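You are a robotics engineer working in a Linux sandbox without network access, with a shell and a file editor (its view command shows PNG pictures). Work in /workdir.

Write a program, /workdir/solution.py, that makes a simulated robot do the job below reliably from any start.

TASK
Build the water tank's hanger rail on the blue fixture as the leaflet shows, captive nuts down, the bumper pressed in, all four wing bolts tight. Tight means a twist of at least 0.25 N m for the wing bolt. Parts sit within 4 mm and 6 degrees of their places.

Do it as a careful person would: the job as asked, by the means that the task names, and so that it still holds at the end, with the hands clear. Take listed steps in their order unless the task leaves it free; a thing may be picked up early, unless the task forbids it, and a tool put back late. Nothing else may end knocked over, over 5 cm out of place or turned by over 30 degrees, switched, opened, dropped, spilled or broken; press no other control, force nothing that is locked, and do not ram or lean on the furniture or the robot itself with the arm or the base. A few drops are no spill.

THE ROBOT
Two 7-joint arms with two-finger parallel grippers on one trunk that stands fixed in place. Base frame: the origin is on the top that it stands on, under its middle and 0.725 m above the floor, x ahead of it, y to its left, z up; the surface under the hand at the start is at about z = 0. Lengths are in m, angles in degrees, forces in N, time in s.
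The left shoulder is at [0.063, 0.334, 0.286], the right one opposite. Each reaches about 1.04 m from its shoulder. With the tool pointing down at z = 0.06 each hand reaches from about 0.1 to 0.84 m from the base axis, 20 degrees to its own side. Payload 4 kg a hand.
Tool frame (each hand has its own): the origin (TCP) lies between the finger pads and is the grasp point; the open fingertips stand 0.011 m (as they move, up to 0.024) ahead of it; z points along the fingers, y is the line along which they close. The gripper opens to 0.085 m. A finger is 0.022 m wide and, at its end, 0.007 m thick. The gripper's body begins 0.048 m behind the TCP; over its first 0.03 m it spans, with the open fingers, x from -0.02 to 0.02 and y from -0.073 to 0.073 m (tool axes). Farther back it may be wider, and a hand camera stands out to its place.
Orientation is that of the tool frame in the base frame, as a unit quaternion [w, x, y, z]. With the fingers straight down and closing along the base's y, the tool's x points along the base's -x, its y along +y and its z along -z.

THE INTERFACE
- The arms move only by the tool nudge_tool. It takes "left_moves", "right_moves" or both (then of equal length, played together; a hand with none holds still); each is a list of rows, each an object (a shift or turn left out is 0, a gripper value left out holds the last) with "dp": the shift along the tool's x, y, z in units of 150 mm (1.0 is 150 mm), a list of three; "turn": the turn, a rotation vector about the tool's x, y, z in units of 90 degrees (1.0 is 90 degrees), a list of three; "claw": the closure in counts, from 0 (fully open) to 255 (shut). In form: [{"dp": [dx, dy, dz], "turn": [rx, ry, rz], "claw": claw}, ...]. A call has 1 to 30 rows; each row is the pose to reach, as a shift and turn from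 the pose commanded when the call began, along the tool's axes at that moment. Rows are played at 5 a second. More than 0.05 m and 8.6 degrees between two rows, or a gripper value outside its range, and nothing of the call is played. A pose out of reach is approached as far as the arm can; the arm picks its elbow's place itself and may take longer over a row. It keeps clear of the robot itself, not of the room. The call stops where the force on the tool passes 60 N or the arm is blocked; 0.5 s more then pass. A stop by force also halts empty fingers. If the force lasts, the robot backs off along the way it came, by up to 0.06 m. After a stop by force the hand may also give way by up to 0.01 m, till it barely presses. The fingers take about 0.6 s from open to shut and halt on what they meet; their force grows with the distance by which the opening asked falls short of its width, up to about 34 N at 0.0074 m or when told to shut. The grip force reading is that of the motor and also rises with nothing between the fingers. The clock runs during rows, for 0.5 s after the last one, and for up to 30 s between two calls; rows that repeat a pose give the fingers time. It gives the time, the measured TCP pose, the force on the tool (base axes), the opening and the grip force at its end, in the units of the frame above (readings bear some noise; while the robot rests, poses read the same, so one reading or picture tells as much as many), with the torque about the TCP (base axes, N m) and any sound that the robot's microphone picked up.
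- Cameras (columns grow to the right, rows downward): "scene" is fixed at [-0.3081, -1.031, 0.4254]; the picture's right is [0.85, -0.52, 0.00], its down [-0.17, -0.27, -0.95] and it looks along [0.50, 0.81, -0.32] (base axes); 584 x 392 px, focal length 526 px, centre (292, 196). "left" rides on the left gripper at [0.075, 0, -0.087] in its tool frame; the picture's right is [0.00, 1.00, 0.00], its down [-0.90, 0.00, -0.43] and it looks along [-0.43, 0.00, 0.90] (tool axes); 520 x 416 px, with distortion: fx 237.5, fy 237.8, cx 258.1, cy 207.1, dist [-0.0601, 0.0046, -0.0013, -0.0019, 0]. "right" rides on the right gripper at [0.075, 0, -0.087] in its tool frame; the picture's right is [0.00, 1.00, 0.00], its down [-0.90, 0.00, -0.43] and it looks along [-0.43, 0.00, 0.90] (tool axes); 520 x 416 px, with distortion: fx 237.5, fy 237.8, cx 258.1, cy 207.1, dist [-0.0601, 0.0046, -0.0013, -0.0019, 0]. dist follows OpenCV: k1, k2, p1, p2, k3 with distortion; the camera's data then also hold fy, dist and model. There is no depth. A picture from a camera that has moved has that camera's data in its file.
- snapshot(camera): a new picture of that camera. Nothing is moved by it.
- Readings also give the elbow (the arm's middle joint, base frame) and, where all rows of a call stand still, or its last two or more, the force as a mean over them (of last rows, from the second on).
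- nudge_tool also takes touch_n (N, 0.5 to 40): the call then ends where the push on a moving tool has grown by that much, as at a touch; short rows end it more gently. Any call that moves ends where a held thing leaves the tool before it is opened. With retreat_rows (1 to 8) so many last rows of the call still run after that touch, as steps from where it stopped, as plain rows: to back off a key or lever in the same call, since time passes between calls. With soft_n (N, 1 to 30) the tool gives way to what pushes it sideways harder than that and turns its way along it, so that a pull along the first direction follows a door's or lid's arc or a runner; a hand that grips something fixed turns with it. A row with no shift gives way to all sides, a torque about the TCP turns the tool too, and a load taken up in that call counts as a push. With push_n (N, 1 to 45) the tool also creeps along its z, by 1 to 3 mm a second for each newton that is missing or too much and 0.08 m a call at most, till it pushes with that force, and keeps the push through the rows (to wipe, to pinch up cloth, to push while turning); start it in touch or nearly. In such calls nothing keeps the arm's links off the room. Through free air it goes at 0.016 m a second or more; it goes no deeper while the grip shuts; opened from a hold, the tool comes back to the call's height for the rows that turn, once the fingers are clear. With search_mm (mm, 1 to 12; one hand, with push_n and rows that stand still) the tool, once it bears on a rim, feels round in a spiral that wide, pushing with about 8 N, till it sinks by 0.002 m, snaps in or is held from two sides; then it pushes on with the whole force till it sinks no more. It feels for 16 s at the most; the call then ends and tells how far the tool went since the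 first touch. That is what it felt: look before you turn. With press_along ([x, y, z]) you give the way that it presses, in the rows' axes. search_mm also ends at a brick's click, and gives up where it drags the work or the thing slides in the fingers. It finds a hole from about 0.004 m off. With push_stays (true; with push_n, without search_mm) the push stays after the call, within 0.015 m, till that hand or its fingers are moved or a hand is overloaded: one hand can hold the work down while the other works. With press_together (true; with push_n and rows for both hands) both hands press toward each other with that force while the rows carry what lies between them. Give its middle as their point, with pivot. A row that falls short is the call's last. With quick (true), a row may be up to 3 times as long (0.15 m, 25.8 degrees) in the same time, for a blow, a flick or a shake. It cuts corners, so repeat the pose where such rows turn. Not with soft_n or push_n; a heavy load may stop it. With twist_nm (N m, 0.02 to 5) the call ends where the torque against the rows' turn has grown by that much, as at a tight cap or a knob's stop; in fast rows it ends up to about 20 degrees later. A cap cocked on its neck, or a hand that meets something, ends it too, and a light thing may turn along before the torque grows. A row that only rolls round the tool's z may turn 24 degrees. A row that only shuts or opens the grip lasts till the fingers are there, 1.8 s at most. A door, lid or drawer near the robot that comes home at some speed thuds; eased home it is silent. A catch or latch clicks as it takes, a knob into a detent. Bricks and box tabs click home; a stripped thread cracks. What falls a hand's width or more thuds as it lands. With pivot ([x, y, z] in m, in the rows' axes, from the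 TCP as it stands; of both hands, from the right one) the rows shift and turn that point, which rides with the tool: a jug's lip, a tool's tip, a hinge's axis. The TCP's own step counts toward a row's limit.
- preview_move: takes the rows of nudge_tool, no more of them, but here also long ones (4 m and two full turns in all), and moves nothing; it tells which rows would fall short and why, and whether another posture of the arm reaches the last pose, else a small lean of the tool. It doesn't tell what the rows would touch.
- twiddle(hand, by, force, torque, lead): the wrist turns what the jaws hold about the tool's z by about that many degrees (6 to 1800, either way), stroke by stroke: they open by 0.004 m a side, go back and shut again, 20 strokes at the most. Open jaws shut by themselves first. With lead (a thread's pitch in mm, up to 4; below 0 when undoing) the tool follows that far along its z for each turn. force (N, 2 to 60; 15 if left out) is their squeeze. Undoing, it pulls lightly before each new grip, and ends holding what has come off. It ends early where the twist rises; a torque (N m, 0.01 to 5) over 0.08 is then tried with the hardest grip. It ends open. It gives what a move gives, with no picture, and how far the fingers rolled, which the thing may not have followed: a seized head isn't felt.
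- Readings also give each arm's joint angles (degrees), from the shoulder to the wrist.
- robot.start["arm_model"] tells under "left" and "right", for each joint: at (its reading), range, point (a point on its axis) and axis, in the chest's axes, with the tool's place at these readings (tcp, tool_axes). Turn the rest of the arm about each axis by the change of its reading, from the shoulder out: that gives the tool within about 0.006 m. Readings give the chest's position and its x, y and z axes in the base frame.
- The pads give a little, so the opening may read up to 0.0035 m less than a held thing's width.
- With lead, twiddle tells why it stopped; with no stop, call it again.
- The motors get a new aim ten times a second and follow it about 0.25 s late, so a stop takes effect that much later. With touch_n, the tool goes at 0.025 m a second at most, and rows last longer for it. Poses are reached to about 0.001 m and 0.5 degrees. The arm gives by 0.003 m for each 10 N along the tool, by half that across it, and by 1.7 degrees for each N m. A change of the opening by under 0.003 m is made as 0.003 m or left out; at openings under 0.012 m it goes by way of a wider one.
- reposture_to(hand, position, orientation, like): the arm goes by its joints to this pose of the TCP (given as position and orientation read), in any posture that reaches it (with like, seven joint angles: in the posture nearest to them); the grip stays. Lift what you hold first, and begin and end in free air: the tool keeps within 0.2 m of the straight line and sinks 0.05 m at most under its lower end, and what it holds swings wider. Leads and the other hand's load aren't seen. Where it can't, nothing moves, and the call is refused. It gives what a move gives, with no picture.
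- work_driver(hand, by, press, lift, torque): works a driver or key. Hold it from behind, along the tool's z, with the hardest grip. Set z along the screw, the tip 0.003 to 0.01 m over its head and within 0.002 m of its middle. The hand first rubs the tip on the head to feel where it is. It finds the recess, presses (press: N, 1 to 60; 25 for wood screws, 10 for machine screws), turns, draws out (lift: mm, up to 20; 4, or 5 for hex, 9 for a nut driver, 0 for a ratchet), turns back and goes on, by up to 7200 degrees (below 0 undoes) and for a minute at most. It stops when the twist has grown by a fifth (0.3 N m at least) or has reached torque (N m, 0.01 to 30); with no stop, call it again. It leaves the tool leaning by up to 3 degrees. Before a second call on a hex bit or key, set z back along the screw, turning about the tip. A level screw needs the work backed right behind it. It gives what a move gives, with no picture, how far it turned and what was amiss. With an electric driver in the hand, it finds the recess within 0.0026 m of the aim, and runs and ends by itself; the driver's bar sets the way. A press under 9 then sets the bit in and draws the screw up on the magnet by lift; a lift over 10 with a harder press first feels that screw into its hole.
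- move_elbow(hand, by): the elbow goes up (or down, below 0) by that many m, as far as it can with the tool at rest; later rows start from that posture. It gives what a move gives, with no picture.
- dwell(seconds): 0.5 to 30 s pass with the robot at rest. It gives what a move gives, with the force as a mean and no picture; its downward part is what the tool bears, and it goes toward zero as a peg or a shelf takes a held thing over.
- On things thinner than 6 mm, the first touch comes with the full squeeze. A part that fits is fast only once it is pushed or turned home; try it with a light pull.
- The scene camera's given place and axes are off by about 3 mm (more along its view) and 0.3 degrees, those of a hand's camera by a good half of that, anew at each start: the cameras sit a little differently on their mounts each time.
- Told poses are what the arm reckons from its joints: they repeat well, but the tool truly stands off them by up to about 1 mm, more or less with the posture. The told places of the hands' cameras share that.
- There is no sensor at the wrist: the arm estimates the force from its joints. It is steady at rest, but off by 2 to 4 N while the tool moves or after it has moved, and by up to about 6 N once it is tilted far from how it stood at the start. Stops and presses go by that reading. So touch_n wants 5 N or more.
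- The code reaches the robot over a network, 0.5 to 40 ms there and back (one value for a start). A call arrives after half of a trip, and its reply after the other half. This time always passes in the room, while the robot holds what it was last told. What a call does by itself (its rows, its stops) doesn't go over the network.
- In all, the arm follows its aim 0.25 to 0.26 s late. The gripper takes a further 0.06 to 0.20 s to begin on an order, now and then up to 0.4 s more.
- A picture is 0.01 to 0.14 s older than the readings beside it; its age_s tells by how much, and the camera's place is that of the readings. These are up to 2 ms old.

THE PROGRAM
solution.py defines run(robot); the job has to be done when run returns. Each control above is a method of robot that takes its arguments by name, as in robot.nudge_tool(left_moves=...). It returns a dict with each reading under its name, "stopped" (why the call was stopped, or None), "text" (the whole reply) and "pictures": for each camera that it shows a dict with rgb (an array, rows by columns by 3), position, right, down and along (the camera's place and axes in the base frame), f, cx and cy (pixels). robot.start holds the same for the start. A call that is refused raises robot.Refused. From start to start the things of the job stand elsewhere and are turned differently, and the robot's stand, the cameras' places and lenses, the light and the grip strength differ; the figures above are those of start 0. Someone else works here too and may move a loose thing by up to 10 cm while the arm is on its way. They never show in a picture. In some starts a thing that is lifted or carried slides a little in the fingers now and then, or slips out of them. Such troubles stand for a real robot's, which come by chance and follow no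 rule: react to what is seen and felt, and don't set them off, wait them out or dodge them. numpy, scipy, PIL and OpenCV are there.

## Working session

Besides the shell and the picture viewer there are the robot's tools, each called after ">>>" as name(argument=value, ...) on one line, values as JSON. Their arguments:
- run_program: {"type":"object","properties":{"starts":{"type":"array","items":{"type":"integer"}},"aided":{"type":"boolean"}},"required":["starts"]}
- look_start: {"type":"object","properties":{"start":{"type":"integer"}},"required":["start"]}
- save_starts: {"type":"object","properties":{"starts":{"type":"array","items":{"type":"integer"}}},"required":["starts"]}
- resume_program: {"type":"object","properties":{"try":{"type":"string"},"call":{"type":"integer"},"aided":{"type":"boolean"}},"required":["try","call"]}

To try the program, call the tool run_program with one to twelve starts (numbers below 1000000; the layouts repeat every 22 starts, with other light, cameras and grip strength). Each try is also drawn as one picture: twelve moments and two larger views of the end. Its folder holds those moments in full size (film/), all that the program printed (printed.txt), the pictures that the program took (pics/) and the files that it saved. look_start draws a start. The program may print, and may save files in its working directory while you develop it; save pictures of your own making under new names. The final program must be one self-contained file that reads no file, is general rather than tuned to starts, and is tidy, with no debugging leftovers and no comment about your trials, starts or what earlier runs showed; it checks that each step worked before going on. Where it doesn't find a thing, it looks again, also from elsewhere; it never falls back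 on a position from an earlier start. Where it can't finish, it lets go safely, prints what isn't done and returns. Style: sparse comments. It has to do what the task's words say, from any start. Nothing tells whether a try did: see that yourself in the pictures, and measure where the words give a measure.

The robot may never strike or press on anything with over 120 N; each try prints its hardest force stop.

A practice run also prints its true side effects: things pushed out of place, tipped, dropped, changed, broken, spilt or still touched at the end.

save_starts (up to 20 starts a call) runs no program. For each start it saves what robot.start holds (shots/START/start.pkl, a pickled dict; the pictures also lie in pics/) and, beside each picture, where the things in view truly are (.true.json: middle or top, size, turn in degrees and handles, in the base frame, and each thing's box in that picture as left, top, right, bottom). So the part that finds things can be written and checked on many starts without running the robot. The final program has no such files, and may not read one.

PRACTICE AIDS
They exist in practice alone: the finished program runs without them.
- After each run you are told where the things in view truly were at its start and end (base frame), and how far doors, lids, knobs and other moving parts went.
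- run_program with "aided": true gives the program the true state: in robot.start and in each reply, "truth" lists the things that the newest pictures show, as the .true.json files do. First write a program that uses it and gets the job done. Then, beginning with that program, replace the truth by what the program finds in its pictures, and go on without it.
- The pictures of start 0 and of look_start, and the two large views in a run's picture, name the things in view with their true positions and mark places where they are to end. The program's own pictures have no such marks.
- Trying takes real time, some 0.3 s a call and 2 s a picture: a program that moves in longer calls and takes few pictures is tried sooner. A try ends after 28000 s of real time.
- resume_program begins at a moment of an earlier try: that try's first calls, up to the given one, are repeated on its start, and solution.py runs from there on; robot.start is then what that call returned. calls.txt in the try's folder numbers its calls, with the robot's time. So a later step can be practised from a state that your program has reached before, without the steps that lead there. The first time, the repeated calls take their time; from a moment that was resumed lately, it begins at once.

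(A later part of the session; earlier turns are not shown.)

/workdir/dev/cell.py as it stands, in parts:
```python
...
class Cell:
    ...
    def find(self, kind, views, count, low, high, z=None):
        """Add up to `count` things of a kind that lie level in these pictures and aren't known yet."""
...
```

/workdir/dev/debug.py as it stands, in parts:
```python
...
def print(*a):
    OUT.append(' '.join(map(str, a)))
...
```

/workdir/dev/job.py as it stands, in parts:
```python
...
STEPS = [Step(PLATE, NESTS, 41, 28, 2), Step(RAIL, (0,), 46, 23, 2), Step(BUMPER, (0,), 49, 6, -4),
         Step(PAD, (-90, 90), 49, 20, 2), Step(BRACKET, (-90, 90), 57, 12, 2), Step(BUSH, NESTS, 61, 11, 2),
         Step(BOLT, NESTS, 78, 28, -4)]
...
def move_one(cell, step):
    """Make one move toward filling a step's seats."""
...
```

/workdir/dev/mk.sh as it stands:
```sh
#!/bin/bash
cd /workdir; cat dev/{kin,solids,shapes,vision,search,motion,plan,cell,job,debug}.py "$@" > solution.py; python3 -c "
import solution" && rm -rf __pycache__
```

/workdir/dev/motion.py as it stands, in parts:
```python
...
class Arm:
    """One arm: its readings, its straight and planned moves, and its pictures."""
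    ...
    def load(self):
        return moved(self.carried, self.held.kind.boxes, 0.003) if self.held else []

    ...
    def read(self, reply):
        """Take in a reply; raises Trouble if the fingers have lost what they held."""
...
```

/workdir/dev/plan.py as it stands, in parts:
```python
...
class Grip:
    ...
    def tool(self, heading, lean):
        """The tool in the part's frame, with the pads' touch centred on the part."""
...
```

```bash
cd /workdir; for s in 2 4 6; do echo "=== $s"; grep -n "TROUBLE\|SLIPPED\|SLID\|BACK\|searched\|Stopped\|found\|twist" runs/027_start$s/out.txt | cut -c1-190 | head -40; done
```

```text
=== 2
186:* [c181 p34] searched -0.0025
335:* [c302 p54] searched 0.0003
363:* [c324 p57] searched -0.0008
492:* [c439 p79] found wing bolt (218.0 350.0 79.2|152.2 t0.0) met 0.56 views 3 truth-est[-4.0 0.0 0.8 y-2 t12]
509:* [c469 p88] found wing bolt (481.8 569.0 62.1|-98.2 t160.8) met 0.34 views 3 truth-est[-269.2 -218.2 8.1 y68 t12]
577:Stopped: a wing bolt was not found again
=== 4
505:  c445 t871 nudge r {'twist_nm': 0.4, 'push_n': 4} p[210.5, 169.7, 117.3] f[-1.0, -4.0, 3.0] m[0.18, -0.09, 0.11] w4.4 g33  
509:  c449 t878 nudge r {'twist_nm': 0.4, 'push_n': 4} p[208.8, 170.1, 116.3] f[-2.0, -1.0, 1.0] m[-0.04, -0.06, -0.01] w4.4 g33 STOP stopped in row 2 (right hand): the torque grew by the am
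511:* [c450 p74] twist 0.1500 (209.2 170.2 116.4|149.6 t179.8)
513:  c452 t884 nudge r {'twist_nm': 0.4, 'push_n': 4} p[210.6, 169.6, 115.5] f[-1.0, -3.0, 5.0] m[0.02, -0.09, 0.01] w4.4 g33  
517:  c456 t899 nudge r {'twist_nm': 0.4, 'push_n': 4} p[209.7, 170.4, 114.3] f[-2.0, -2.0, 4.0] m[0.24, -0.3, 0.0] w4.4 g32  
521:  c460 t911 nudge r {'twist_nm': 0.4, 'push_n': 4} p[210.4, 170.4, 113.8] f[-1.0, 0.0, 3.0] m[-0.11, -0.08, 0.1] w4.4 g32  
525:  c464 t923 nudge r {'twist_nm': 0.4, 'push_n': 4} p[209.8, 170.5, 112.5] f[-1.0, -1.0, 4.0] m[0.27, -0.13, 0.0] w4.4 g32  
529:  c468 t936 nudge r {'twist_nm': 0.4, 'push_n': 4} p[210.2, 170.5, 111.6] f[-0.0, -1.0, 5.0] m[0.07, 0.09, 0.11] w4.4 g32  
533:  c472 t943 nudge r {'twist_nm': 0.4, 'push_n': 4} p[210.5, 170.4, 112.2] f[3.0, -2.0, 2.0] m[0.15, 0.5, 0.09] w4.4 g32 STOP stopped in row 2 (right hand): the torque grew by the amount 
535:* [c473 p74] twist 0.0700 (210.5 170.4 112.2|151.8 t179.8)
537:  c475 t950 nudge r {'twist_nm': 0.4, 'push_n': 4} p[209.9, 170.5, 111.6] f[-1.0, -2.0, 3.0] m[0.05, 0.0, 0.11] w4.4 g33  
541:  c479 t963 nudge r {'twist_nm': 0.4, 'push_n': 4} p[210.2, 170.5, 110.3] f[-1.0, -2.0, 4.0] m[0.05, -0.1, 0.07] w4.4 g33  
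545:  c483 t978 nudge r {'twist_nm': 0.4, 'push_n': 4} p[209.9, 170.4, 110.6] f[-1.0, -4.0, 4.0] m[0.16, 0.03, -0.1] w4.4 g33  
549:  c487 t990 nudge r {'twist_nm': 0.4, 'push_n': 4} p[209.9, 170.6, 109.4] f[-3.0, -3.0, 4.0] m[0.27, -0.29, -0.17] w4.4 g33  
553:  c491 t1002 nudge r {'twist_nm': 0.4, 'push_n': 4} p[210.2, 170.4, 108.5] f[-0.0, -3.0, 6.0] m[0.23, 0.2, -0.03] w4.4 g32  
557:  c495 t1016 nudge r {'twist_nm': 0.4, 'push_n': 4} p[210.8, 170.4, 108.4] f[-1.0, -3.0, 5.0] m[0.32, -0.03, 0.32] w4.4 g32  
561:  c499 t1026 nudge r {'twist_nm': 0.4, 'push_n': 4} p[210.6, 170.3, 107.2] f[1.0, -1.0, 3.0] m[-0.05, 0.2, -0.33] w4.4 g33 STOP stopped in row 5 (right hand): the torque grew by the amou
563:* [c500 p74] twist 0.4400 (210.1 170.1 107.5|95.2 t179.7)
565:  c502 t1030 nudge r {'twist_nm': 0.4, 'push_n': 4} p[210.0, 170.3, 107.5] f[-2.0, -0.0, 0.0] m[-0.09, 0.07, 0.7] w6.4 g35 STOP stopped in row 2 (right hand): the torque grew by the amou
567:* [c503 p74] twist 0.7400 (210.0 170.3 107.5|67.6 t179.7)
579:  c514 t1046 nudge r {'twist_nm': 0.4, 'push_n': 4} p[208.7, 259.7, 118.1] f[1.0, 1.0, 3.0] m[0.01, -0.1, 0.14] w4.4 g33  
583:  c518 t1057 nudge r {'twist_nm': 0.4, 'push_n': 4} p[208.9, 259.6, 116.2] f[2.0, -1.0, 5.0] m[0.21, 0.04, 0.04] w4.4 g33  
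587:  c522 t1072 nudge r {'twist_nm': 0.4, 'push_n': 4} p[209.0, 259.2, 115.7] f[2.0, -4.0, 4.0] m[-0.23, 0.09, -0.16] w4.4 g32  
591:  c526 t1086 nudge r {'twist_nm': 0.4, 'push_n': 4} p[208.8, 259.8, 114.1] f[0.0, 1.0, 1.0] m[-0.07, 0.0, 0.04] w4.4 g33  
595:  c530 t1100 nudge r {'twist_nm': 0.4, 'push_n': 4} p[208.9, 259.1, 113.6] f[-1.0, -2.0, 4.0] m[0.1, -0.07, 0.0] w4.4 g33  
599:  c534 t1116 nudge r {'twist_nm': 0.4, 'push_n': 4} p[209.0, 258.8, 112.8] f[0.0, -2.0, 3.0] m[0.03, -0.25, -0.03] w4.4 g33  
603:  c538 t1129 nudge r {'twist_nm': 0.4, 'push_n': 4} p[209.1, 259.6, 111.7] f[3.0, -0.0, 4.0] m[0.24, 0.08, 0.08] w4.4 g33  
607:  c542 t1144 nudge r {'twist_nm': 0.4, 'push_n': 4} p[208.8, 259.0, 112.2] f[0.0, 0.0, 6.0] m[-0.17, 0.05, -0.09] w4.4 g33  
611:  c546 t1156 nudge r {'twist_nm': 0.4, 'push_n': 4} p[209.1, 259.1, 110.2] f[-1.0, -1.0, 4.0] m[0.2, -0.36, -0.02] w4.4 g33  
615:  c550 t1169 nudge r {'twist_nm': 0.4, 'push_n': 4} p[208.9, 259.2, 109.9] f[-0.0, -0.0, 5.0] m[-0.15, -0.21, 0.05] w4.4 g33  
619:  c554 t1182 nudge r {'twist_nm': 0.4, 'push_n': 4} p[209.1, 259.3, 109.3] f[-0.0, 1.0, 4.0] m[0.07, -0.22, -0.08] w4.4 g32  
623:  c558 t1194 nudge r {'twist_nm': 0.4, 'push_n': 4} p[209.0, 259.9, 108.0] f[3.0, -1.0, 4.0] m[0.53, 0.26, 0.01] w4.4 g33  
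627:  c562 t1207 nudge r {'twist_nm': 0.4, 'push_n': 4} p[209.3, 259.2, 108.0] f[-1.0, -1.0, 2.0] m[-0.27, -0.35, -0.63] w4.8 g32 STOP stopped in row 10 (right hand): the torque grew by the 
629:* [c563 p76] twist 0.5400 (209.3 259.2 108.0|-82.3 t179.9)
641:  c574 t1233 nudge r {'twist_nm': 0.4, 'push_n': 4} p[210.1, 79.5, 118.8] f[2.0, -4.0, 6.0] m[0.34, -0.02, -0.01] w4.4 g33  
645:  c578 t1249 nudge r {'twist_nm': 0.4, 'push_n': 4} p[210.5, 79.8, 116.0] f[1.0, 0.0, 2.0] m[-0.05, 0.02, 0.21] w4.4 g33 STOP stopped in row 9 (right hand): the torque grew by the amount
647:* [c579 p78] twist -0.0900 (210.5 79.7 116.0|-13.3 t179.9)
651:  c583 t1263 nudge r {'twist_nm': 0.4, 'push_n': 4} p[208.6, 80.7, 114.7] f[-5.0, -0.0, 3.0] m[0.12, 0.06, -0.24] w4.4 g33  
655:  c587 t1275 nudge r {'twist_nm': 0.4, 'push_n': 4} p[210.1, 80.3, 113.3] f[-1.0, 0.0, 3.0] m[0.05, 0.31, 0.0] w4.4 g33  
659:  c591 t1287 nudge r {'twist_nm': 0.4, 'push_n': 4} p[209.4, 80.3, 112.9] f[-3.0, -2.0, 6.0] m[0.42, 0.2, 0.0] w4.4 g33  
=== 6
59:  c81 reposture_to REFUSED it found no way there; nothing moved
60:* [c81 p17] BACK the right arm refused a move: it found no way there; nothing moved
71:* [c89 p19] TROUBLE the right arm refused a move: it found no way there; nothing moved
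429:* [c394 p69] found bush (129.5 -31.2 62.7|-18.5 t71.2) met 0.27 views 3 truth-est[211.0 59.0 -51.6 y36 t90]
448:* [c422 p75] found bush (178.2 176.2 54.6|-5.0 t101.6) met 0.56 views 3 truth-est[31.3 83.8 6.3 y80 t0]
454:* [c432 p78] found bush (169.4 171.5 50.9|-23.2 t72.6) met 0.50 views 3 truth-est[41.1 88.5 10.2 y-82 t0]
478:* [c470 p87] found bush (269.5 24.9 74.5|-141.6 t58.1) met 0.28 views 3 truth-est[70.4 2.7 -63.2 y-21 t90]
506:* [c515 p99] found bush (484.8 -148.7 64.1|-168.7 t72.5) met 0.40 views 3 truth-est[-145.3 176.7 -53.0 y6 t90]
512:* [c525 p102] found bush (490.0 -182.3 73.0|179.4 t107.7) met 0.30 views 3 truth-est[-149.5 210.3 -62.2 y18 t90]
545:* [c580 p117] found bush (485.3 630.2 80.5|154.5 t104.1) met 0.39 views 3 truth-est[-275.8 -280.3 -19.7 y42 t0]
551:* [c590 p120] found bush (486.8 670.6 80.4|-157.8 t109.0) met 0.45 views 3 truth-est[-277.3 -320.6 -19.5 y-6 t0]
552:Stopped: a bush was not found again
```

View /workdir/runs/027_start3/film.png

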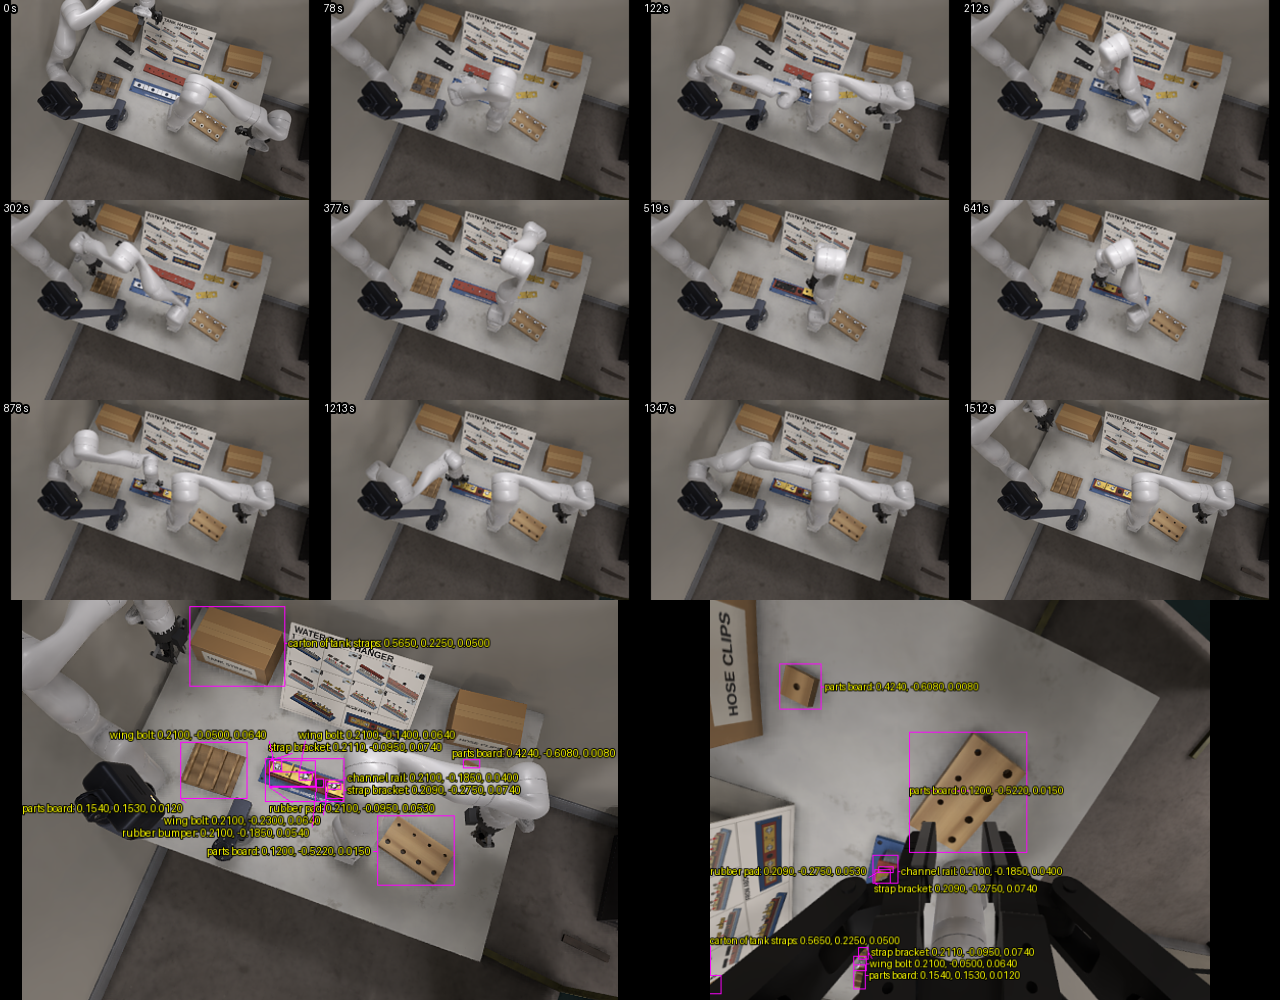

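```bash
cd /workdir; grep -n "bumper\|snap\|heard" runs/027_start4/out.txt | cut -c1-230 | head -20; echo; tail -42 runs/027_start4/out.txt | cut -c1-210
```

```text
148:* [c152 p29] plan bumper right lean 0 grip 24 from (335.2 -187.6 16.0|0.0 t0.0) to (209.3 214.7 49.0|0.0 t0.0) cost 0.7
153:* [c157 p30] refit bumper (335.3 -188.6 16.0|0.0 t0.0) d(0.2 -1.0 0.0|0.0 0.0 0.0) met 1.00 n40 
161:* [c165 p31] refit bumper (209.9 213.2 92.4|0.3 t0.2) d(0.3 -0.6 -1.0|0.0 -0.0 0.0) met 0.56 n16 
162:* [c165 p31] refit bumper (209.5 213.8 92.1|0.3 t0.2) d(-0.1 -0.1 -1.3|0.0 -0.0 -0.0) met 0.53 n15 
167:  heard key 'snap'
168:  c168 t380 nudge r {'push_n': 45} p[210.1, 215.9, 72.9] f[-4.0, -16.0, 46.0] m[-0.33, 0.13, -0.07] w23.6 g36  heard: snap
169:  c169 t383 nudge r  p[210.3, 214.6, 74.0] f[1.0, -1.0, 2.0] m[0.19, 0.29, 0.08] w33.6 g0  heard: pop
171:* [c171 p32] refit bumper (208.4 214.4 48.6|0.0 t0.2) d(-0.9 -0.3 -0.4|0.2 0.0 0.0) met 1.00 n38 

  c607 t1340 nudge r {'twist_nm': 0.4, 'push_n': 4} p[209.6, 80.2, 109.4] f[-2.0, -2.0, 4.0] m[0.38, 0.21, 0.17] w4.4 g33  
  c608 t1342 nudge r  p[209.8, 79.9, 109.3] f[-1.0, -2.0, 1.0] m[0.26, -0.05, -0.02] w48.0 g0  
  c609 t1346 nudge r  p[210.5, 80.3, 107.4] f[-1.0, -1.0, -0.0] m[0.2, -0.03, -0.01] w47.6 g0  
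  c610 t1347 nudge r  p[210.2, 80.1, 109.5] f[-0.0, -1.0, 5.0] m[0.08, 0.29, -0.18] w4.4 g33  
  c611 t1353 nudge r {'twist_nm': 0.4, 'push_n': 4} p[209.8, 80.0, 109.0] f[-2.0, -2.0, 3.0] m[0.31, -0.09, 0.0] w4.4 g33 STOP stopped in row 7 (right hand): the torque grew by the amount asked 
  c612 t1354 nudge r  p[209.8, 80.0, 109.0] f[-0.0, -1.0, 3.0] m[0.17, 0.09, 0.0] w4.4 g33  
* [c612 p78] twist 0.0000 (209.8 80.0 109.0|54.5 t179.7)
  c613 t1355 nudge r  p[209.8, 80.0, 109.0] f[-0.0, -2.0, 3.0] m[0.19, 0.09, -0.02] w4.4 g33  
  c614 t1359 nudge r {'twist_nm': 0.4, 'push_n': 4} p[209.9, 80.3, 109.0] f[0.0, -1.0, 6.0] m[-0.02, 0.13, -0.02] w4.4 g33  
  c615 t1360 nudge r  p[209.8, 79.9, 108.9] f[1.0, 0.0, 1.0] m[-0.05, 0.08, -0.02] w48.0 g0  
  c616 t1364 nudge r  p[210.3, 80.1, 106.7] f[0.0, -2.0, 1.0] m[0.36, 0.26, 0.02] w48.0 g0  
  c617 t1365 nudge r  p[210.1, 80.6, 109.4] f[1.0, -3.0, 6.0] m[0.44, 0.32, -0.08] w4.4 g33  
  c618 t1370 nudge r {'twist_nm': 0.4, 'push_n': 4} p[210.0, 80.6, 109.0] f[-1.0, -1.0, 2.0] m[0.34, 0.06, -0.14] w4.4 g33  
  c619 t1372 nudge r  p[210.0, 80.7, 108.9] f[-1.0, -0.0, 1.0] m[0.25, -0.08, -0.17] w48.0 g0  
  c620 t1375 nudge r  p[210.0, 79.8, 108.6] f[0.0, -1.0, 1.0] m[0.04, 0.16, -0.18] w48.0 g0  
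  c621 t1377 nudge r  p[210.2, 80.3, 108.7] f[1.0, 0.0, 0.0] m[0.16, 0.15, -0.11] w4.4 g32  
  c622 t1385 nudge r {'twist_nm': 0.4, 'push_n': 4} p[209.8, 80.6, 107.7] f[-3.0, -2.0, 5.0] m[0.18, -0.34, -0.16] w4.4 g32  
  c623 t1386 nudge r  p[210.6, 80.0, 107.0] f[-2.0, -1.0, 2.0] m[0.06, -0.22, -0.02] w48.4 g0  
  c624 t1390 nudge r  p[209.5, 79.8, 106.9] f[0.0, -1.0, 2.0] m[0.12, 0.11, -0.08] w48.4 g0  
  c625 t1391 nudge r  p[209.8, 80.2, 107.6] f[0.0, 0.0, 3.0] m[0.11, 0.07, -0.1] w4.4 g33  
  c626 t1394 nudge r {'twist_nm': 0.4, 'push_n': 4} p[210.1, 80.3, 107.5] f[-2.0, 3.0, 1.0] m[-0.05, -0.23, -0.06] w4.4 g32 STOP stopped in row 3 (right hand): the torque grew by the amount asked 
  c627 t1395 nudge r  p[209.5, 80.4, 107.5] f[-2.0, 1.0, 3.0] m[-0.22, -0.1, 0.58] w5.2 g34  
* [c627 p78] twist 0.5800 (209.5 80.4 107.5|116.2 t179.9)
  c628 t1396 nudge r  p[209.5, 80.4, 107.4] f[-2.0, -0.0, 2.0] m[0.03, -0.12, 0.06] w20.0 g0  
  c629 t1397 nudge r  p[209.4, 80.3, 152.8] f[-0.0, -1.0, -1.0] m[0.12, 0.06, -0.25] w20.0 g0  
* [c630 p79] refit wing bolt (208.9 80.1 68.7|117.7 t0.0) d(0.6 -0.2 1.6|0.0 0.0 3.0) met 0.81 n102 truth-est[1.1 -0.1 0.3 y0 t0]
* checkpoint 630
  c631 t1398 nudge r  p[209.3, 80.3, 152.5] f[-0.0, -1.0, -1.0] m[0.12, 0.03, -0.27] w20.0 g0  
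* [c631 p79] TROUBLE the right arm has no pose to go to
* checkpoint 631
  c632 t1399 nudge r  p[209.4, 80.3, 152.6] f[-0.0, -1.0, -1.0] m[0.12, 0.05, -0.23] w20.0 g0  
* [c632 p79] TROUBLE the right arm has no pose to go to
* checkpoint 632
  c633 t1400 nudge r  p[209.4, 80.3, 152.6] f[-0.0, -1.0, -1.0] m[0.12, 0.04, -0.25] w20.0 g0  
* [c633 p79] TROUBLE the right arm has no pose to go to
Stopped: a wing bolt does not get tight
  c634 t1401 nudge l  p[162.9, 611.6, 306.0] f[-0.0, -1.0, -2.0] m[0.06, 0.06, 0.06] w26.0 g0  
  c635 t1402 nudge r  p[209.3, 80.3, 152.6] f[-0.0, -1.0, -1.0] m[0.13, 0.02, -0.25] w32.0 g0  
  c636 t1403 repos l  p[162.8, 611.6, 306.0] f[-0.0, -1.0, -2.0] m[0.07, 0.05, 0.07] w26.0 g0  
  c637 t1406 repos r  p[385.5, -239.9, 195.9] f[-1.0, -1.0, 2.0] m[0.13, -0.04, -0.01] w32.0 g0  
  c638 t1410 repos r  p[319.7, -480.7, 305.7] f[1.0, 0.0, 2.0] m[-0.07, 0.33, -0.18] w32.0 g0  
Not done: 1 x wing bolt not tight
```

```bash
cd /workdir; sed -n '350,425p' runs/027_start6/out.txt | cut -c1-200
```

```text
  c318 t636 nudge r  p[208.3, 170.6, 135.9] f[1.0, -1.0, 0.0] m[0.05, 0.41, 0.17] w32.9 g0  
* [c319 p55] refit bush (209.4 168.5 61.1|135.1 t0.2) d(-0.6 -0.9 0.1|-0.1 -0.2 0.0) met 0.90 n67 truth-est[0.6 0.5 0.4 y-0 t0]
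* checkpoint 319
* [c319 p55] plan bush left lean 0 grip 24 from (122.0 -177.2 30.0|72.2 t0.0) to (210.1 79.5 61.0|60.1 t0.0) cost 1.2
  c320 t637 nudge r  p[208.2, 170.3, 143.2] f[0.0, -2.0, -0.0] m[0.26, 0.29, -0.05] w32.9 g0  
  c321 t640 repos r  p[453.1, -179.8, 248.3] f[1.0, -0.0, -0.0] m[-0.05, 0.39, 0.02] w32.9 g0  
  c322 t643 repos r  p[319.6, -480.0, 305.6] f[0.0, -0.0, -1.0] m[-0.05, 0.22, -0.04] w32.9 g0  
  c323 t644 nudge l  p[162.2, 612.3, 305.9] f[0.0, -0.0, 1.0] m[0.01, 0.14, 0.07] w40.3 g0  
  c324 t648 repos l  p[471.8, 282.5, 245.8] f[-1.0, -0.0, -0.0] m[0.05, -0.01, 0.15] w40.3 g0  
  c325 t652 repos l  p[121.3, -177.2, 148.1] f[-2.0, 1.0, -1.0] m[0.06, -0.18, 0.22] w40.3 g0  
  c326 t653 nudge l  p[122.5, -177.1, 100.5] f[-1.0, 1.0, 0.0] m[-0.37, -0.12, 0.06] w40.3 g0  
* [c327 p56] refit bush (122.4 -176.7 30.0|72.2 t0.0) d(0.3 0.5 0.0|0.0 0.0 0.0) met 0.95 n69 truth-est[0.6 -0.3 0.5 y-0 t0]
  c328 t653 nudge l  p[122.5, -176.1, 77.5] f[-0.0, -2.0, 2.0] m[0.23, 0.12, 0.22] w40.3 g0  
  c329 t655 nudge l {'touch_n': 10} p[122.6, -176.8, 56.1] f[-1.0, 1.0, 1.0] m[-0.19, -0.07, 0.16] w40.3 g0  
  c330 t656 nudge l  p[122.5, -176.9, 56.2] f[-1.0, 1.0, 1.0] m[-0.18, -0.05, 0.15] w23.3 g36  
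  c331 t658 nudge l  p[122.3, -177.3, 102.0] f[-2.0, 1.0, -1.0] m[-0.13, -0.16, 0.03] w23.3 g36  
  c332 t659 nudge l  p[122.6, -177.0, 156.5] f[0.0, -1.0, -1.0] m[-0.04, 0.29, 0.26] w23.3 g35  
  c333 t661 repos l  p[210.5, 79.4, 177.4] f[1.0, -1.0, 0.0] m[0.11, 0.21, 0.14] w23.3 g36  
  c334 t662 nudge l  p[209.6, 80.0, 132.0] f[1.0, 0.0, 0.0] m[-0.07, 0.43, 0.15] w23.3 g36  
* [c335 p57] refit bush (209.2 80.6 105.9|59.7 t0.1) d(-0.2 0.3 0.1|-0.1 -0.1 -0.0) met 0.69 n49 truth-est[0.8 -0.6 -0.4 y-1 t0]
* [c335 p57] refit bush (209.3 80.5 106.2|59.7 t0.1) d(-0.1 0.2 0.4|-0.1 -0.1 -0.0) met 0.73 n49 truth-est[0.7 -0.5 -0.7 y-1 t0]
* [c335 p57] refit bracket (210.0 125.1 57.0|90.0 t0.0) d(-0.0 0.7 0.0|0.0 0.0 -0.1) met 0.98 n61 truth-est[-0.0 -1.1 -0.0 y0 t0]
  c336 t664 nudge l {'touch_n': 10} p[210.5, 79.0, 101.6] f[1.0, -1.0, 3.0] m[0.06, 0.38, 0.17] w23.3 g36  
  c337 t665 nudge l {'touch_n': 10} p[209.8, 80.1, 102.5] f[0.0, 0.0, 1.0] m[-0.09, 0.28, 0.26] w23.3 g36  
  c338 t667 nudge l {'touch_n': 8} p[210.6, 79.5, 89.3] f[-1.0, -1.0, 1.0] m[0.28, 0.11, 0.36] w23.3 g36  
* [c338 p57] short 0.0021
  c339 t668 nudge l  p[210.6, 79.5, 89.3] f[-1.0, -1.0, 1.0] m[0.28, 0.13, 0.36] w32.9 g0  
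  c340 t670 nudge l  p[210.5, 80.1, 134.1] f[1.0, -1.0, -1.0] m[0.17, 0.15, 0.23] w32.9 g0  
* [c341 p58] refit bush (210.2 80.2 60.3|60.1 t0.2) d(0.0 0.7 -0.7|0.0 -0.2 -0.0) met 0.99 n69 truth-est[-0.2 -0.2 1.2 y-3 t0]
* checkpoint 341
* [c341 p58] plan bush right lean 0 grip 24 from (171.5 -22.9 30.0|72.2 t0.0) to (209.9 259.5 61.0|75.1 t0.0) cost 1.0
  c342 t671 nudge l  p[210.5, 80.0, 141.2] f[0.0, -2.0, -1.0] m[0.28, 0.14, 0.15] w32.9 g0  
  c343 t674 repos l  p[365.8, 360.6, 219.0] f[0.0, -2.0, -1.0] m[0.21, 0.01, 0.16] w32.9 g0  
  c344 t678 repos l  p[162.4, 611.7, 306.1] f[1.0, -2.0, -0.0] m[0.33, 0.28, 0.05] w32.9 g0  
  c345 t678 nudge r  p[319.6, -479.9, 305.5] f[0.0, -0.0, -1.0] m[-0.07, 0.19, -0.04] w39.6 g0  
  c346 t683 repos r  p[171.4, -23.5, 147.8] f[2.0, -2.0, 0.0] m[0.32, 0.23, 0.06] w39.6 g0  
  c347 t684 nudge r  p[171.7, -22.4, 100.4] f[1.0, -1.0, -1.0] m[0.08, 0.19, -0.08] w39.6 g0  
* [c348 p59] refit bush (172.0 -23.1 30.0|72.2 t0.0) d(0.4 -0.1 0.0|0.0 0.0 0.0) met 0.91 n69 truth-est[1.0 0.1 0.5 y-0 t0]
  c349 t685 nudge r  p[171.5, -23.2, 77.8] f[2.0, -0.0, 1.0] m[-0.05, 0.34, -0.1] w39.6 g0  
  c350 t687 nudge r {'touch_n': 10} p[172.3, -23.1, 55.8] f[0.0, -1.0, -0.0] m[0.14, 0.07, 0.06] w39.6 g0  
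  c351 t688 nudge r  p[172.4, -23.1, 55.9] f[0.0, -1.0, 0.0] m[0.12, 0.07, 0.05] w24.0 g36  
  c352 t689 nudge r  p[172.7, -22.9, 102.0] f[2.0, -0.0, 1.0] m[-0.08, 0.31, -0.12] w24.0 g36  
  c353 t690 nudge r  p[171.9, -23.5, 155.7] f[1.0, 1.0, -0.0] m[-0.21, 0.43, -0.11] w24.0 g36  
  c354 t694 repos r  p[209.6, 259.7, 176.6] f[0.0, -1.0, -1.0] m[0.04, 0.07, -0.01] w24.0 g36  
  c355 t695 nudge r  p[210.0, 258.7, 131.7] f[2.0, -1.0, 1.0] m[-0.04, 0.26, -0.01] w24.0 g36  
* [c356 p60] refit bush (210.1 258.7 105.8|75.2 t0.2) d(0.3 0.2 0.0|0.0 -0.1 -0.0) met 0.62 n53 truth-est[-0.1 0.3 -0.3 y-0 t0]
* [c356 p60] refit bush (210.1 258.7 105.9|75.2 t0.2) d(0.3 0.3 0.1|0.0 -0.0 -0.0) met 0.61 n53 truth-est[-0.1 0.3 -0.4 y-0 t0]
* [c356 p60] refit bracket (210.6 304.2 57.0|89.3 t0.0) d(0.7 -0.3 0.0|0.0 0.0 -0.8) met 0.89 n103 truth-est[-0.6 -0.2 0.0 y-0 t0]
  c357 t697 nudge r {'touch_n': 10} p[211.1, 259.4, 102.1] f[1.0, -2.0, 2.0] m[0.18, 0.3, 0.06] w24.0 g36  
  c358 t698 nudge r {'touch_n': 10} p[210.3, 259.8, 102.1] f[1.0, -2.0, 1.0] m[0.22, 0.29, 0.0] w24.0 g36  
  c359 t700 nudge r {'touch_n': 8} p[210.2, 259.7, 89.0] f[2.0, -2.0, -0.0] m[0.08, 0.42, -0.09] w24.0 g36  
* [c359 p60] short 0.0021
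  c360 t701 nudge r  p[210.2, 259.7, 88.9] f[2.0, -2.0, -0.0] m[0.13, 0.44, -0.08] w32.9 g0  
  c361 t702 nudge r  p[210.7, 259.5, 133.6] f[1.0, 1.0, -0.0] m[-0.25, 0.18, -0.11] w32.9 g0  
* [c362 p61] refit bush (210.6 259.8 61.0|75.1 t0.6) d(0.7 0.3 -0.0|0.4 -0.4 -0.0) met 0.94 n69 truth-est[-0.6 0.2 0.5 y-0 t0]
  c363 t703 nudge r  p[210.5, 259.5, 142.3] f[2.0, -1.0, -1.0] m[0.01, 0.32, 0.02] w32.9 g0  
  c364 t706 repos r  p[492.7, -148.7, 257.9] f[2.0, 0.0, 0.0] m[-0.17, 0.47, 0.03] w32.9 g0  
  c365 t709 repos r  p[319.2, -480.1, 305.8] f[2.0, -2.0, 0.0] m[0.31, 0.3, -0.02] w32.9 g0  
  c366 t714 repos l  p[238.4, 214.4, 190.5] f[1.0, 1.0, 1.0] m[-0.12, 0.37, 0.16] w32.9 g0  
* [c368 p62] refit bush (209.1 76.8 61.7|60.1 t0.3) d(-1.0 -2.7 0.7|0.3 0.0 -0.0) met 0.21 n69 truth-est[74.9 66.2 -51.2 y65 t180]
* [c368 p62] refit bush (209.2 167.1 61.2|135.1 t0.1) d(-0.9 -2.3 0.2|-0.0 0.1 -0.0) met 0.22 n69 truth-est[0.8 92.9 0.3 y-60 t0]
* [c368 p62] refit bush (209.3 350.2 60.9|15.1 t0.3) d(-0.5 0.7 -0.1|0.3 -0.0 -0.0) met 0.94 n67 truth-est[-0.3 -0.2 0.6 y1 t0]
* [c368 p62] refit bush (210.8 260.4 60.6|75.1 t0.3) d(0.9 0.9 -0.4|-0.3 -0.0 -0.0) met 0.86 n64 truth-est[-0.8 -0.4 0.9 y-0 t0]
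  c369 t718 repos l  p[215.6, 153.7, 190.7] f[1.0, 1.0, -1.0] m[-0.1, 0.21, 0.1] w32.9 g0  
* [c371 p63] refit bush (206.5 79.6 61.1|60.1 t0.0) d(-3.6 0.2 0.1|0.0 0.0 0.0) met 0.22 n68 truth-est[77.5 63.4 -50.6 y65 t180]
* [c371 p63] refit bush (206.3 171.7 61.1|135.1 t0.1) d(-3.7 2.3 0.1|-0.1 -0.1 0.0) met 0.34 n47 truth-est[3.7 88.3 0.4 y-60 t0]
* checkpoint 371
  c372 t720 nudge l  p[215.6, 153.6, 190.7] f[1.0, 1.0, -1.0] m[-0.09, 0.21, 0.1] w84.5 g0  
  c373 t724 repos l  p[140.1, 79.8, 178.1] f[-0.0, 0.0, 1.0] m[0.2, 0.09, 0.17] w84.5 g0  
  c376 t735 repos l  p[244.5, 139.7, 177.8] f[-0.0, -2.0, 1.0] m[0.17, 0.02, 0.13] w84.5 g0  
  c379 t742 repos l  p[245.0, 18.6, 178.2] f[-0.0, 0.0, 1.0] m[0.01, 0.1, 0.15] w84.5 g0  
* [c381 p66] suspect bush (111.2 -22.6 74.3|-12.9 t117.5) met 0.86 views 3 truth-est[228.4 50.7 -63.5 y30 t90]
  c382 t758 repos l  p[395.1, 362.9, 245.3] f[-1.0, -1.0, 2.0] m[0.25, -0.16, 0.23] w84.5 g0  
  c383 t761 repos l  p[162.2, 612.1, 306.3] f[-1.0, -3.0, 2.0] m[0.4, -0.04, 0.13] w84.5 g0  
  c384 t762 nudge r  p[319.6, -479.9, 305.6] f[1.0, -2.0, 0.0] m[0.23, 0.24, 0.0] w84.5 g0  
  c385 t765 repos r  p[345.5, -194.7, 223.8] f[1.0, -2.0, -1.0] m[0.08, 0.24, -0.13] w84.5 g0  
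```

```bash
cd /workdir; cat > dev/tl.py <<'E'
import pickle,sys
L=pickle.load(open('/workdir/runs/%s/log.pkl'%sys.argv[1],'rb'))
names=sys.argv[2].split(','); a,b=int(sys.argv[3]),int(sys.argv[4])
for i,l in enumerate(L[a:b],a):
    t=[x for x in (l['truth'] or []) if any(n in x['name'] for n in names)]
    print(i,'c%d'%l['call'],' '.join('%s(%.1f %.1f %.1f t%d)'%(x['name'].split()[-1][:4],*[1000*c for c in x['centre']],x['tilt']) for x in t))
E
python3 dev/tl.py 027_start4 bumper 31 80; python3 dev/tl.py 027_start6 bush,bracket,pad,rail 55 64; grep -h "heard" runs/027_start*/out.txt | sed 's/.*\(c[0-9]* t[0-9]*\).*heard/\1 heard/' | cut -c1-80
```

```text
31 c165 
32 c171 
33 c178 
34 c186 
35 c193 
36 c199 
37 c209 
38 c216 
39 c220 
40 c225 
41 c235 
42 c240 
43 c244 
44 c252 
45 c257 
46 c262 
47 c267 
48 c275 
49 c280 
50 c288 
51 c296 
52 c302 
53 c309 
54 c317 
55 c324 
56 c332 
57 c341 
58 c346 
59 c350 
60 c355 
61 c363 
62 c370 
63 c374 
64 c382 
65 c387 
66 c394 
67 c402 
68 c407 
69 c410 
70 c416 
71 c424 
72 c430 
73 c435 
74 c441 
75 c506 
76 c510 
77 c566 
78 c570 
79 c630 
55 c319 rail(210.0 215.0 40.0 t0) pad(210.0 304.0 53.0 t0) brac(210.0 124.0 74.0 t0) pad(210.0 124.0 53.0 t0) brac(210.0 304.0 74.0 t0) bush(173.0 -23.0 30.0 t0) bush(211.0 349.0 61.0 t0) bush(210.0 169.0 61.0 t0) bush(123.0 -177.0 30.0 t0)
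56 c327 rail(210.0 215.0 40.0 t0) pad(210.0 304.0 53.0 t0) brac(210.0 124.0 74.0 t0) pad(210.0 124.0 53.0 t0) brac(210.0 304.0 74.0 t0) bush(173.0 -23.0 30.0 t0) bush(211.0 349.0 61.0 t0) bush(210.0 169.0 61.0 t0) bush(123.0 -177.0 30.0 t0)
57 c335 rail(210.0 215.0 40.0 t0) pad(210.0 304.0 53.0 t0) brac(210.0 124.0 74.0 t0) pad(210.0 124.0 53.0 t0) brac(210.0 304.0 74.0 t0) bush(173.0 -23.0 30.0 t0) bush(211.0 349.0 61.0 t0) bush(210.0 169.0 61.0 t0) bush(210.0 80.0 105.0 t0)
58 c341 rail(210.0 215.0 40.0 t0) pad(210.0 304.0 53.0 t0) brac(210.0 124.0 74.0 t0) pad(210.0 124.0 53.0 t0) brac(210.0 304.0 74.0 t0) bush(173.0 -23.0 30.0 t0) bush(211.0 349.0 61.0 t0) bush(210.0 169.0 61.0 t0) bush(210.0 80.0 61.0 t0)
59 c348 rail(210.0 215.0 40.0 t0) pad(210.0 304.0 53.0 t0) brac(210.0 124.0 74.0 t0) pad(210.0 124.0 53.0 t0) brac(210.0 304.0 74.0 t0) bush(173.0 -23.0 30.0 t0) bush(211.0 349.0 61.0 t0) bush(210.0 169.0 61.0 t0) bush(210.0 80.0 61.0 t0)
60 c356 rail(210.0 215.0 40.0 t0) pad(210.0 304.0 53.0 t0) brac(210.0 124.0 74.0 t0) pad(210.0 124.0 53.0 t0) brac(210.0 304.0 74.0 t0) bush(210.0 259.0 105.0 t0) bush(211.0 349.0 61.0 t0) bush(210.0 169.0 61.0 t0) bush(210.0 80.0 61.0 t0)
61 c362 rail(210.0 215.0 40.0 t0) pad(210.0 305.0 53.0 t0) brac(210.0 126.0 74.0 t0) pad(209.0 124.0 53.0 t0) brac(210.0 305.0 74.0 t0) bush(210.0 260.0 61.0 t0) bush(209.0 350.0 61.0 t0) bush(284.0 143.0 10.0 t180) bush(340.0 28.0 11.0 t90)
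62 c368 rail(210.0 215.0 40.0 t0) pad(210.0 305.0 53.0 t0) brac(210.0 126.0 74.0 t0) pad(209.0 124.0 53.0 t0) brac(210.0 305.0 74.0 t0) bush(210.0 260.0 61.0 t0) bush(209.0 350.0 61.0 t0) bush(284.0 143.0 10.0 t180) bush(340.0 28.0 11.0 t90)
63 c371 rail(210.0 215.0 40.0 t0) pad(210.0 305.0 53.0 t0) brac(210.0 126.0 74.0 t0) pad(209.0 124.0 53.0 t0) brac(210.0 305.0 74.0 t0) bush(210.0 260.0 61.0 t0) bush(209.0 350.0 61.0 t0) bush(284.0 143.0 10.0 t180) bush(340.0 28.0 11.0 t90)
  heard key 'snap'
c160 t368 heard: snap
  heard key 'snap'
c170 t387 heard: snap
  heard key 'snap'
c168 t380 heard: snap
c169 t383 heard: pop
  heard key 'snap'
c191 t423 heard: snap
```

```bash
cd /workdir; cat > dev/jolt.py <<'E'
import pickle,sys,glob,re,numpy as np
for f in sorted(sum([glob.glob('/workdir/runs/%s*/log.pkl'%p) for p in sys.argv[1:]],[])):
    try: L=pickle.load(open(f,'rb'))
    except Exception as e: continue
    out=open(f.replace('log.pkl','out.txt')).read().split('\n')
    plans=[(int(re.search(r'\[c(\d+)',o).group(1)),o.split('] ')[1][:34]+o[o.find(' to '):][:22]) for o in out if '] plan ' in o]
    prev=None
    for i,l in enumerate(L):
        T=l['truth']
        if not T: continue
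        on=[x for x in T if abs(x['centre'][0]-.21)<.02 and .033<x['centre'][2]<.08 and min(abs(x['centre'][1]-.215),abs(x['centre'][1]+.185))<.15 and 'board' not in x['name'] and not ('bolt' in x['name'] and x['centre'][2]<.05)]
        if prev:
            ch=[]
            for p in prev:
                c=[x for x in T if x['name']==p['name']]
                if not c: continue
                x=min(c,key=lambda x:np.linalg.norm(np.array(x['centre'])-p['centre']))
                d=np.linalg.norm(np.array(x['centre'])-p['centre'])*1000; dy=abs((x['yaw']-p['yaw']+90)%180-90)
                if d<30 and (d>1.5 or dy>3): ch.append('%s %.0f/%.0f'%(p['name'].split()[-1],d,dy))
                elif d>30 and any(x['centre'][2]<.03 and x['tilt']>20 for x in c): ch.append(p['name'].split()[-1]+' GONE')
            if ch and l['call']<max(p[0] for p in plans)+30:
                print(f.split('/')[3],'p%d c%d'%(i,l['call']),[p for p in plans if p[0]<l['call']][-1][1],'|',ch)
        prev=on
E
python3 dev/jolt.py 025 027 | cut -c1-200
```

```text
025_start0 p49 c286 plan bush right lean -22 grip 24 f to (210.3 -139.6 61.0 | ['plate 2/1', 'bush 5/8']
025_start0 p52 c305 plan bush right lean -22 grip 24 f to (210.3 -229.6 61.0 | ['bush 3/0']
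025_start10 p48 c277 plan bush right lean -37 grip 24 f to (209.3 -320.6 61.0 | ['bracket 2/0']
025_start11 p48 c285 plan bush right lean -22 grip 24 f to (209.5 -229.8 61.0 | ['pad 2/1']
025_start11 p57 c350 plan bush left lean 22 grip 24 fro to (209.5 -319.8 61.0 | ['bracket 2/0', 'pad 2/1']
025_start11 p60 c370 plan wing bolt right lean -22 grip to (209.5 -319.8 78.0 | ['bush 3/1']
025_start11 p66 c406 plan wing bolt right lean -12 grip to (209.5 -139.8 78.0 | ['plate 2/0', 'bush 2/1']
025_start2 p58 c350 plan wing bolt right lean -12 grip to (209.8 349.8 78.0| | ['bush 1/4']
025_start2 p64 c391 plan wing bolt right lean 0 grip 4 to (209.7 259.8 78.0| | ['bush 1/11']
025_start3 p31 c176 plan bumper right lean 12 grip 24  to (210.0 -184.9 49.0 | ['rail 2/0']
025_start3 p58 c352 plan wing bolt right lean -22 grip to (210.1 -229.9 78.0 | ['plate 2/0']
025_start4 p32 c187 plan pad left lean -37 grip 40 fro to (209.2 304.6 49.0| | ['rail 2/0']
025_start4 p58 c359 plan wing bolt right lean -12 grip to (209.2 349.6 78.0| | ['plate 2/1', 'bush 1/7']
025_start4 p67 c415 plan wing bolt right lean 0 grip 4 to (209.3 169.6 78.0| | ['bush 1/4']
025_start5 p67 c393 plan wing bolt left lean 12 grip 4 to (211.1 -319.8 78.0 | ['bush 1/17']
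025_start5 p71 c418 plan wing bolt right lean -12 grip to (211.4 -139.8 78.0 | ['bush 0/5']
025_start5 p74 c439 plan wing bolt right lean 0 grip 4 to (211.6 -49.8 78.0| | ['pad 2/1', 'bush 0/11', 'bush 1/4']
025_start7 p52 c308 plan bush left lean 0 grip 24 from to (210.4 80.0 61.0|1 | ['bracket 3/0']
025_start7 p55 c328 plan bush right lean 0 grip 24 fro to (210.8 260.0 61.0| | ['bush 5/4']
025_start7 p58 c348 plan wing bolt left lean 12 grip 4 to (210.6 170.0 78.0| | ['bush 2/0', 'bush 2/3']
025_start7 p64 c387 plan wing bolt right lean 0 grip 4 to (210.8 260.0 78.0| | ['bush 2/11']
025_start7 p68 c410 plan wing bolt left lean 0 grip 4  to (210.4 80.0 78.0|1 | ['pad 2/0', 'bush 1/20']
025_start9 p58 c345 plan wing bolt right lean -12 grip to (209.5 350.1 78.0| | ['bush 1/8']
025_start9 p64 c385 plan wing bolt right lean 0 grip 4 to (209.8 260.1 78.0| | ['bush 1/8']
027_start2 p65 c368 plan wing bolt right lean 0 grip 4 to (209.7 259.7 78.0| | ['bush 2/4']
027_start2 p71 c410 plan wing bolt right lean 0 grip 4 to (209.7 169.7 78.0| | ['bush 1/4']
027_start3 p64 c380 plan wing bolt right lean -22 grip to (210.0 -229.8 78.0 | ['bush 1/4']
027_start3 p73 c435 plan wing bolt right lean 0 grip 4 to (209.7 -49.8 78.0| | ['bush 1/7']
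027_start4 p68 c407 plan wing bolt left lean 0 grip 4  to (209.3 79.7 78.0|1 | ['plate 2/0', 'bush 2/9', 'bush 1/6']
027_start4 p72 c430 plan wing bolt right lean 0 grip 4 to (209.3 169.7 78.0| | ['bush 1/4']
027_start6 p61 c362 plan bush right lean 0 grip 24 fro to (209.9 259.5 61.0| | ['bracket 2/0', 'bush 2/5', 'bush GONE', 'bush GONE']
```

```bash
cd /workdir; cat > dev/x1.py <<'E'
RESUME = ('027_start6', 341)
def show(cell, arm, tag):
    T = cell.robot.snapshot(camera=arm.name)['truth']
    print('  >', tag, ' '.join('%s(%.0f %.0f %.0f t%d)' % (x['name'].split()[-1][:4], *[1000 * c for c in x['centre']], x['tilt']) for x in T if any(n in x['name'] for n in ('bush', 'brack', 'rail', 'pad'))))
def resumed(cell):
    play = Arm.play
    def spy(self, rows, **o):
        r = play(self, rows, **o)
        if self.tool[1, 3] > 0.2 and self.tool[2, 3] < 0.14: show(cell, self, 'z%.1f' % (1000 * self.tool[2, 3]))
        return r
    Arm.play = spy
    move_one(cell, STEPS[5])
E
dev/mk.sh dev/x1.py
```

```text
(no output)
```

>>> resume_program(try="027_start6", call=341, aided=true)

```text
start 6: the program ran to its end; ended at 704 s after 28 calls; force stops 0; side effects: none; picture: runs/028_start6/film.png
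truly, at the start (base frame, m): welded anchor plate middle [0.215, 0.535, 0.021], turned -62.0 degrees; channel rail middle [0.314, 0.252, 0.009], turned -95.0 degrees; rubber pad middle [0.328, 0.542, 0.004], turned -85.0 degrees; strap bracket middle [0.312, -0.045, 0.017], turned -104.0 degrees; rubber pad middle [0.397, 0.537, 0.004], turned -93.0 degrees; strap bracket middle [0.435, -0.096, 0.017], turned -77.0 degrees; flanged bush middle [0.173, -0.023, 0.03], turned -108.0 degrees; flanged bush middle [0.156, -0.074, 0.03], turned -108.0 degrees; flanged bush middle [0.14, -0.125, 0.03], turned -108.0 degrees; flanged bush middle [0.123, -0.177, 0.03], turned -108.0 degrees; wing bolt middle [0.232, -0.042, 0.036], turned -108.0 degrees; wing bolt middle [0.215, -0.093, 0.036], turned -108.0 degrees; wing bolt middle [0.199, -0.144, 0.036], turned -108.0 degrees; wing bolt middle [0.182, -0.196, 0.036], turned -108.0 degrees; rubber bumper middle [0.349, -0.187, 0.021], turned -80.0 degrees; carton of tank straps middle [0.565, 0.625, 0.05], turned -92.0 degrees
truly, at the end (base frame, m): channel rail middle [0.21, 0.214, 0.04], turned -90.0 degrees; rubber pad middle [0.21, 0.304, 0.053], turned 90.0 degrees; strap bracket middle [0.21, 0.125, 0.074], turned -90.0 degrees; rubber pad middle [0.21, 0.124, 0.053], turned -90.0 degrees; strap bracket middle [0.21, 0.305, 0.074], turned -90.0 degrees; flanged bush middle [0.21, 0.259, 0.061], turned -105.0 degrees; flanged bush middle [0.21, 0.349, 0.061], turned -163.0 degrees; flanged bush middle [0.21, 0.169, 0.061], turned -45.0 degrees; flanged bush middle [0.21, 0.079, 0.061], turned -123.0 degrees; rubber bumper middle [0.21, 0.214, 0.054], turned -80.0 degrees; parts board middle [0.159, 0.556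, 0.012], turned -62.0 degrees; leaflet middle [0.552, 0.237, 0.133], turned -89.0 degrees; parts board middle [0.176, -0.109, 0.015], turned -108.0 degrees
* [c369 p2] refit bush (210.3 258.8 61.0|75.1 t0.7) d(0.4 -0.6 0.0|0.3 -0.6 -0.0) met 0.97 n69 truth-est[-0.3 0.1 0.5 y-0 t0]
```

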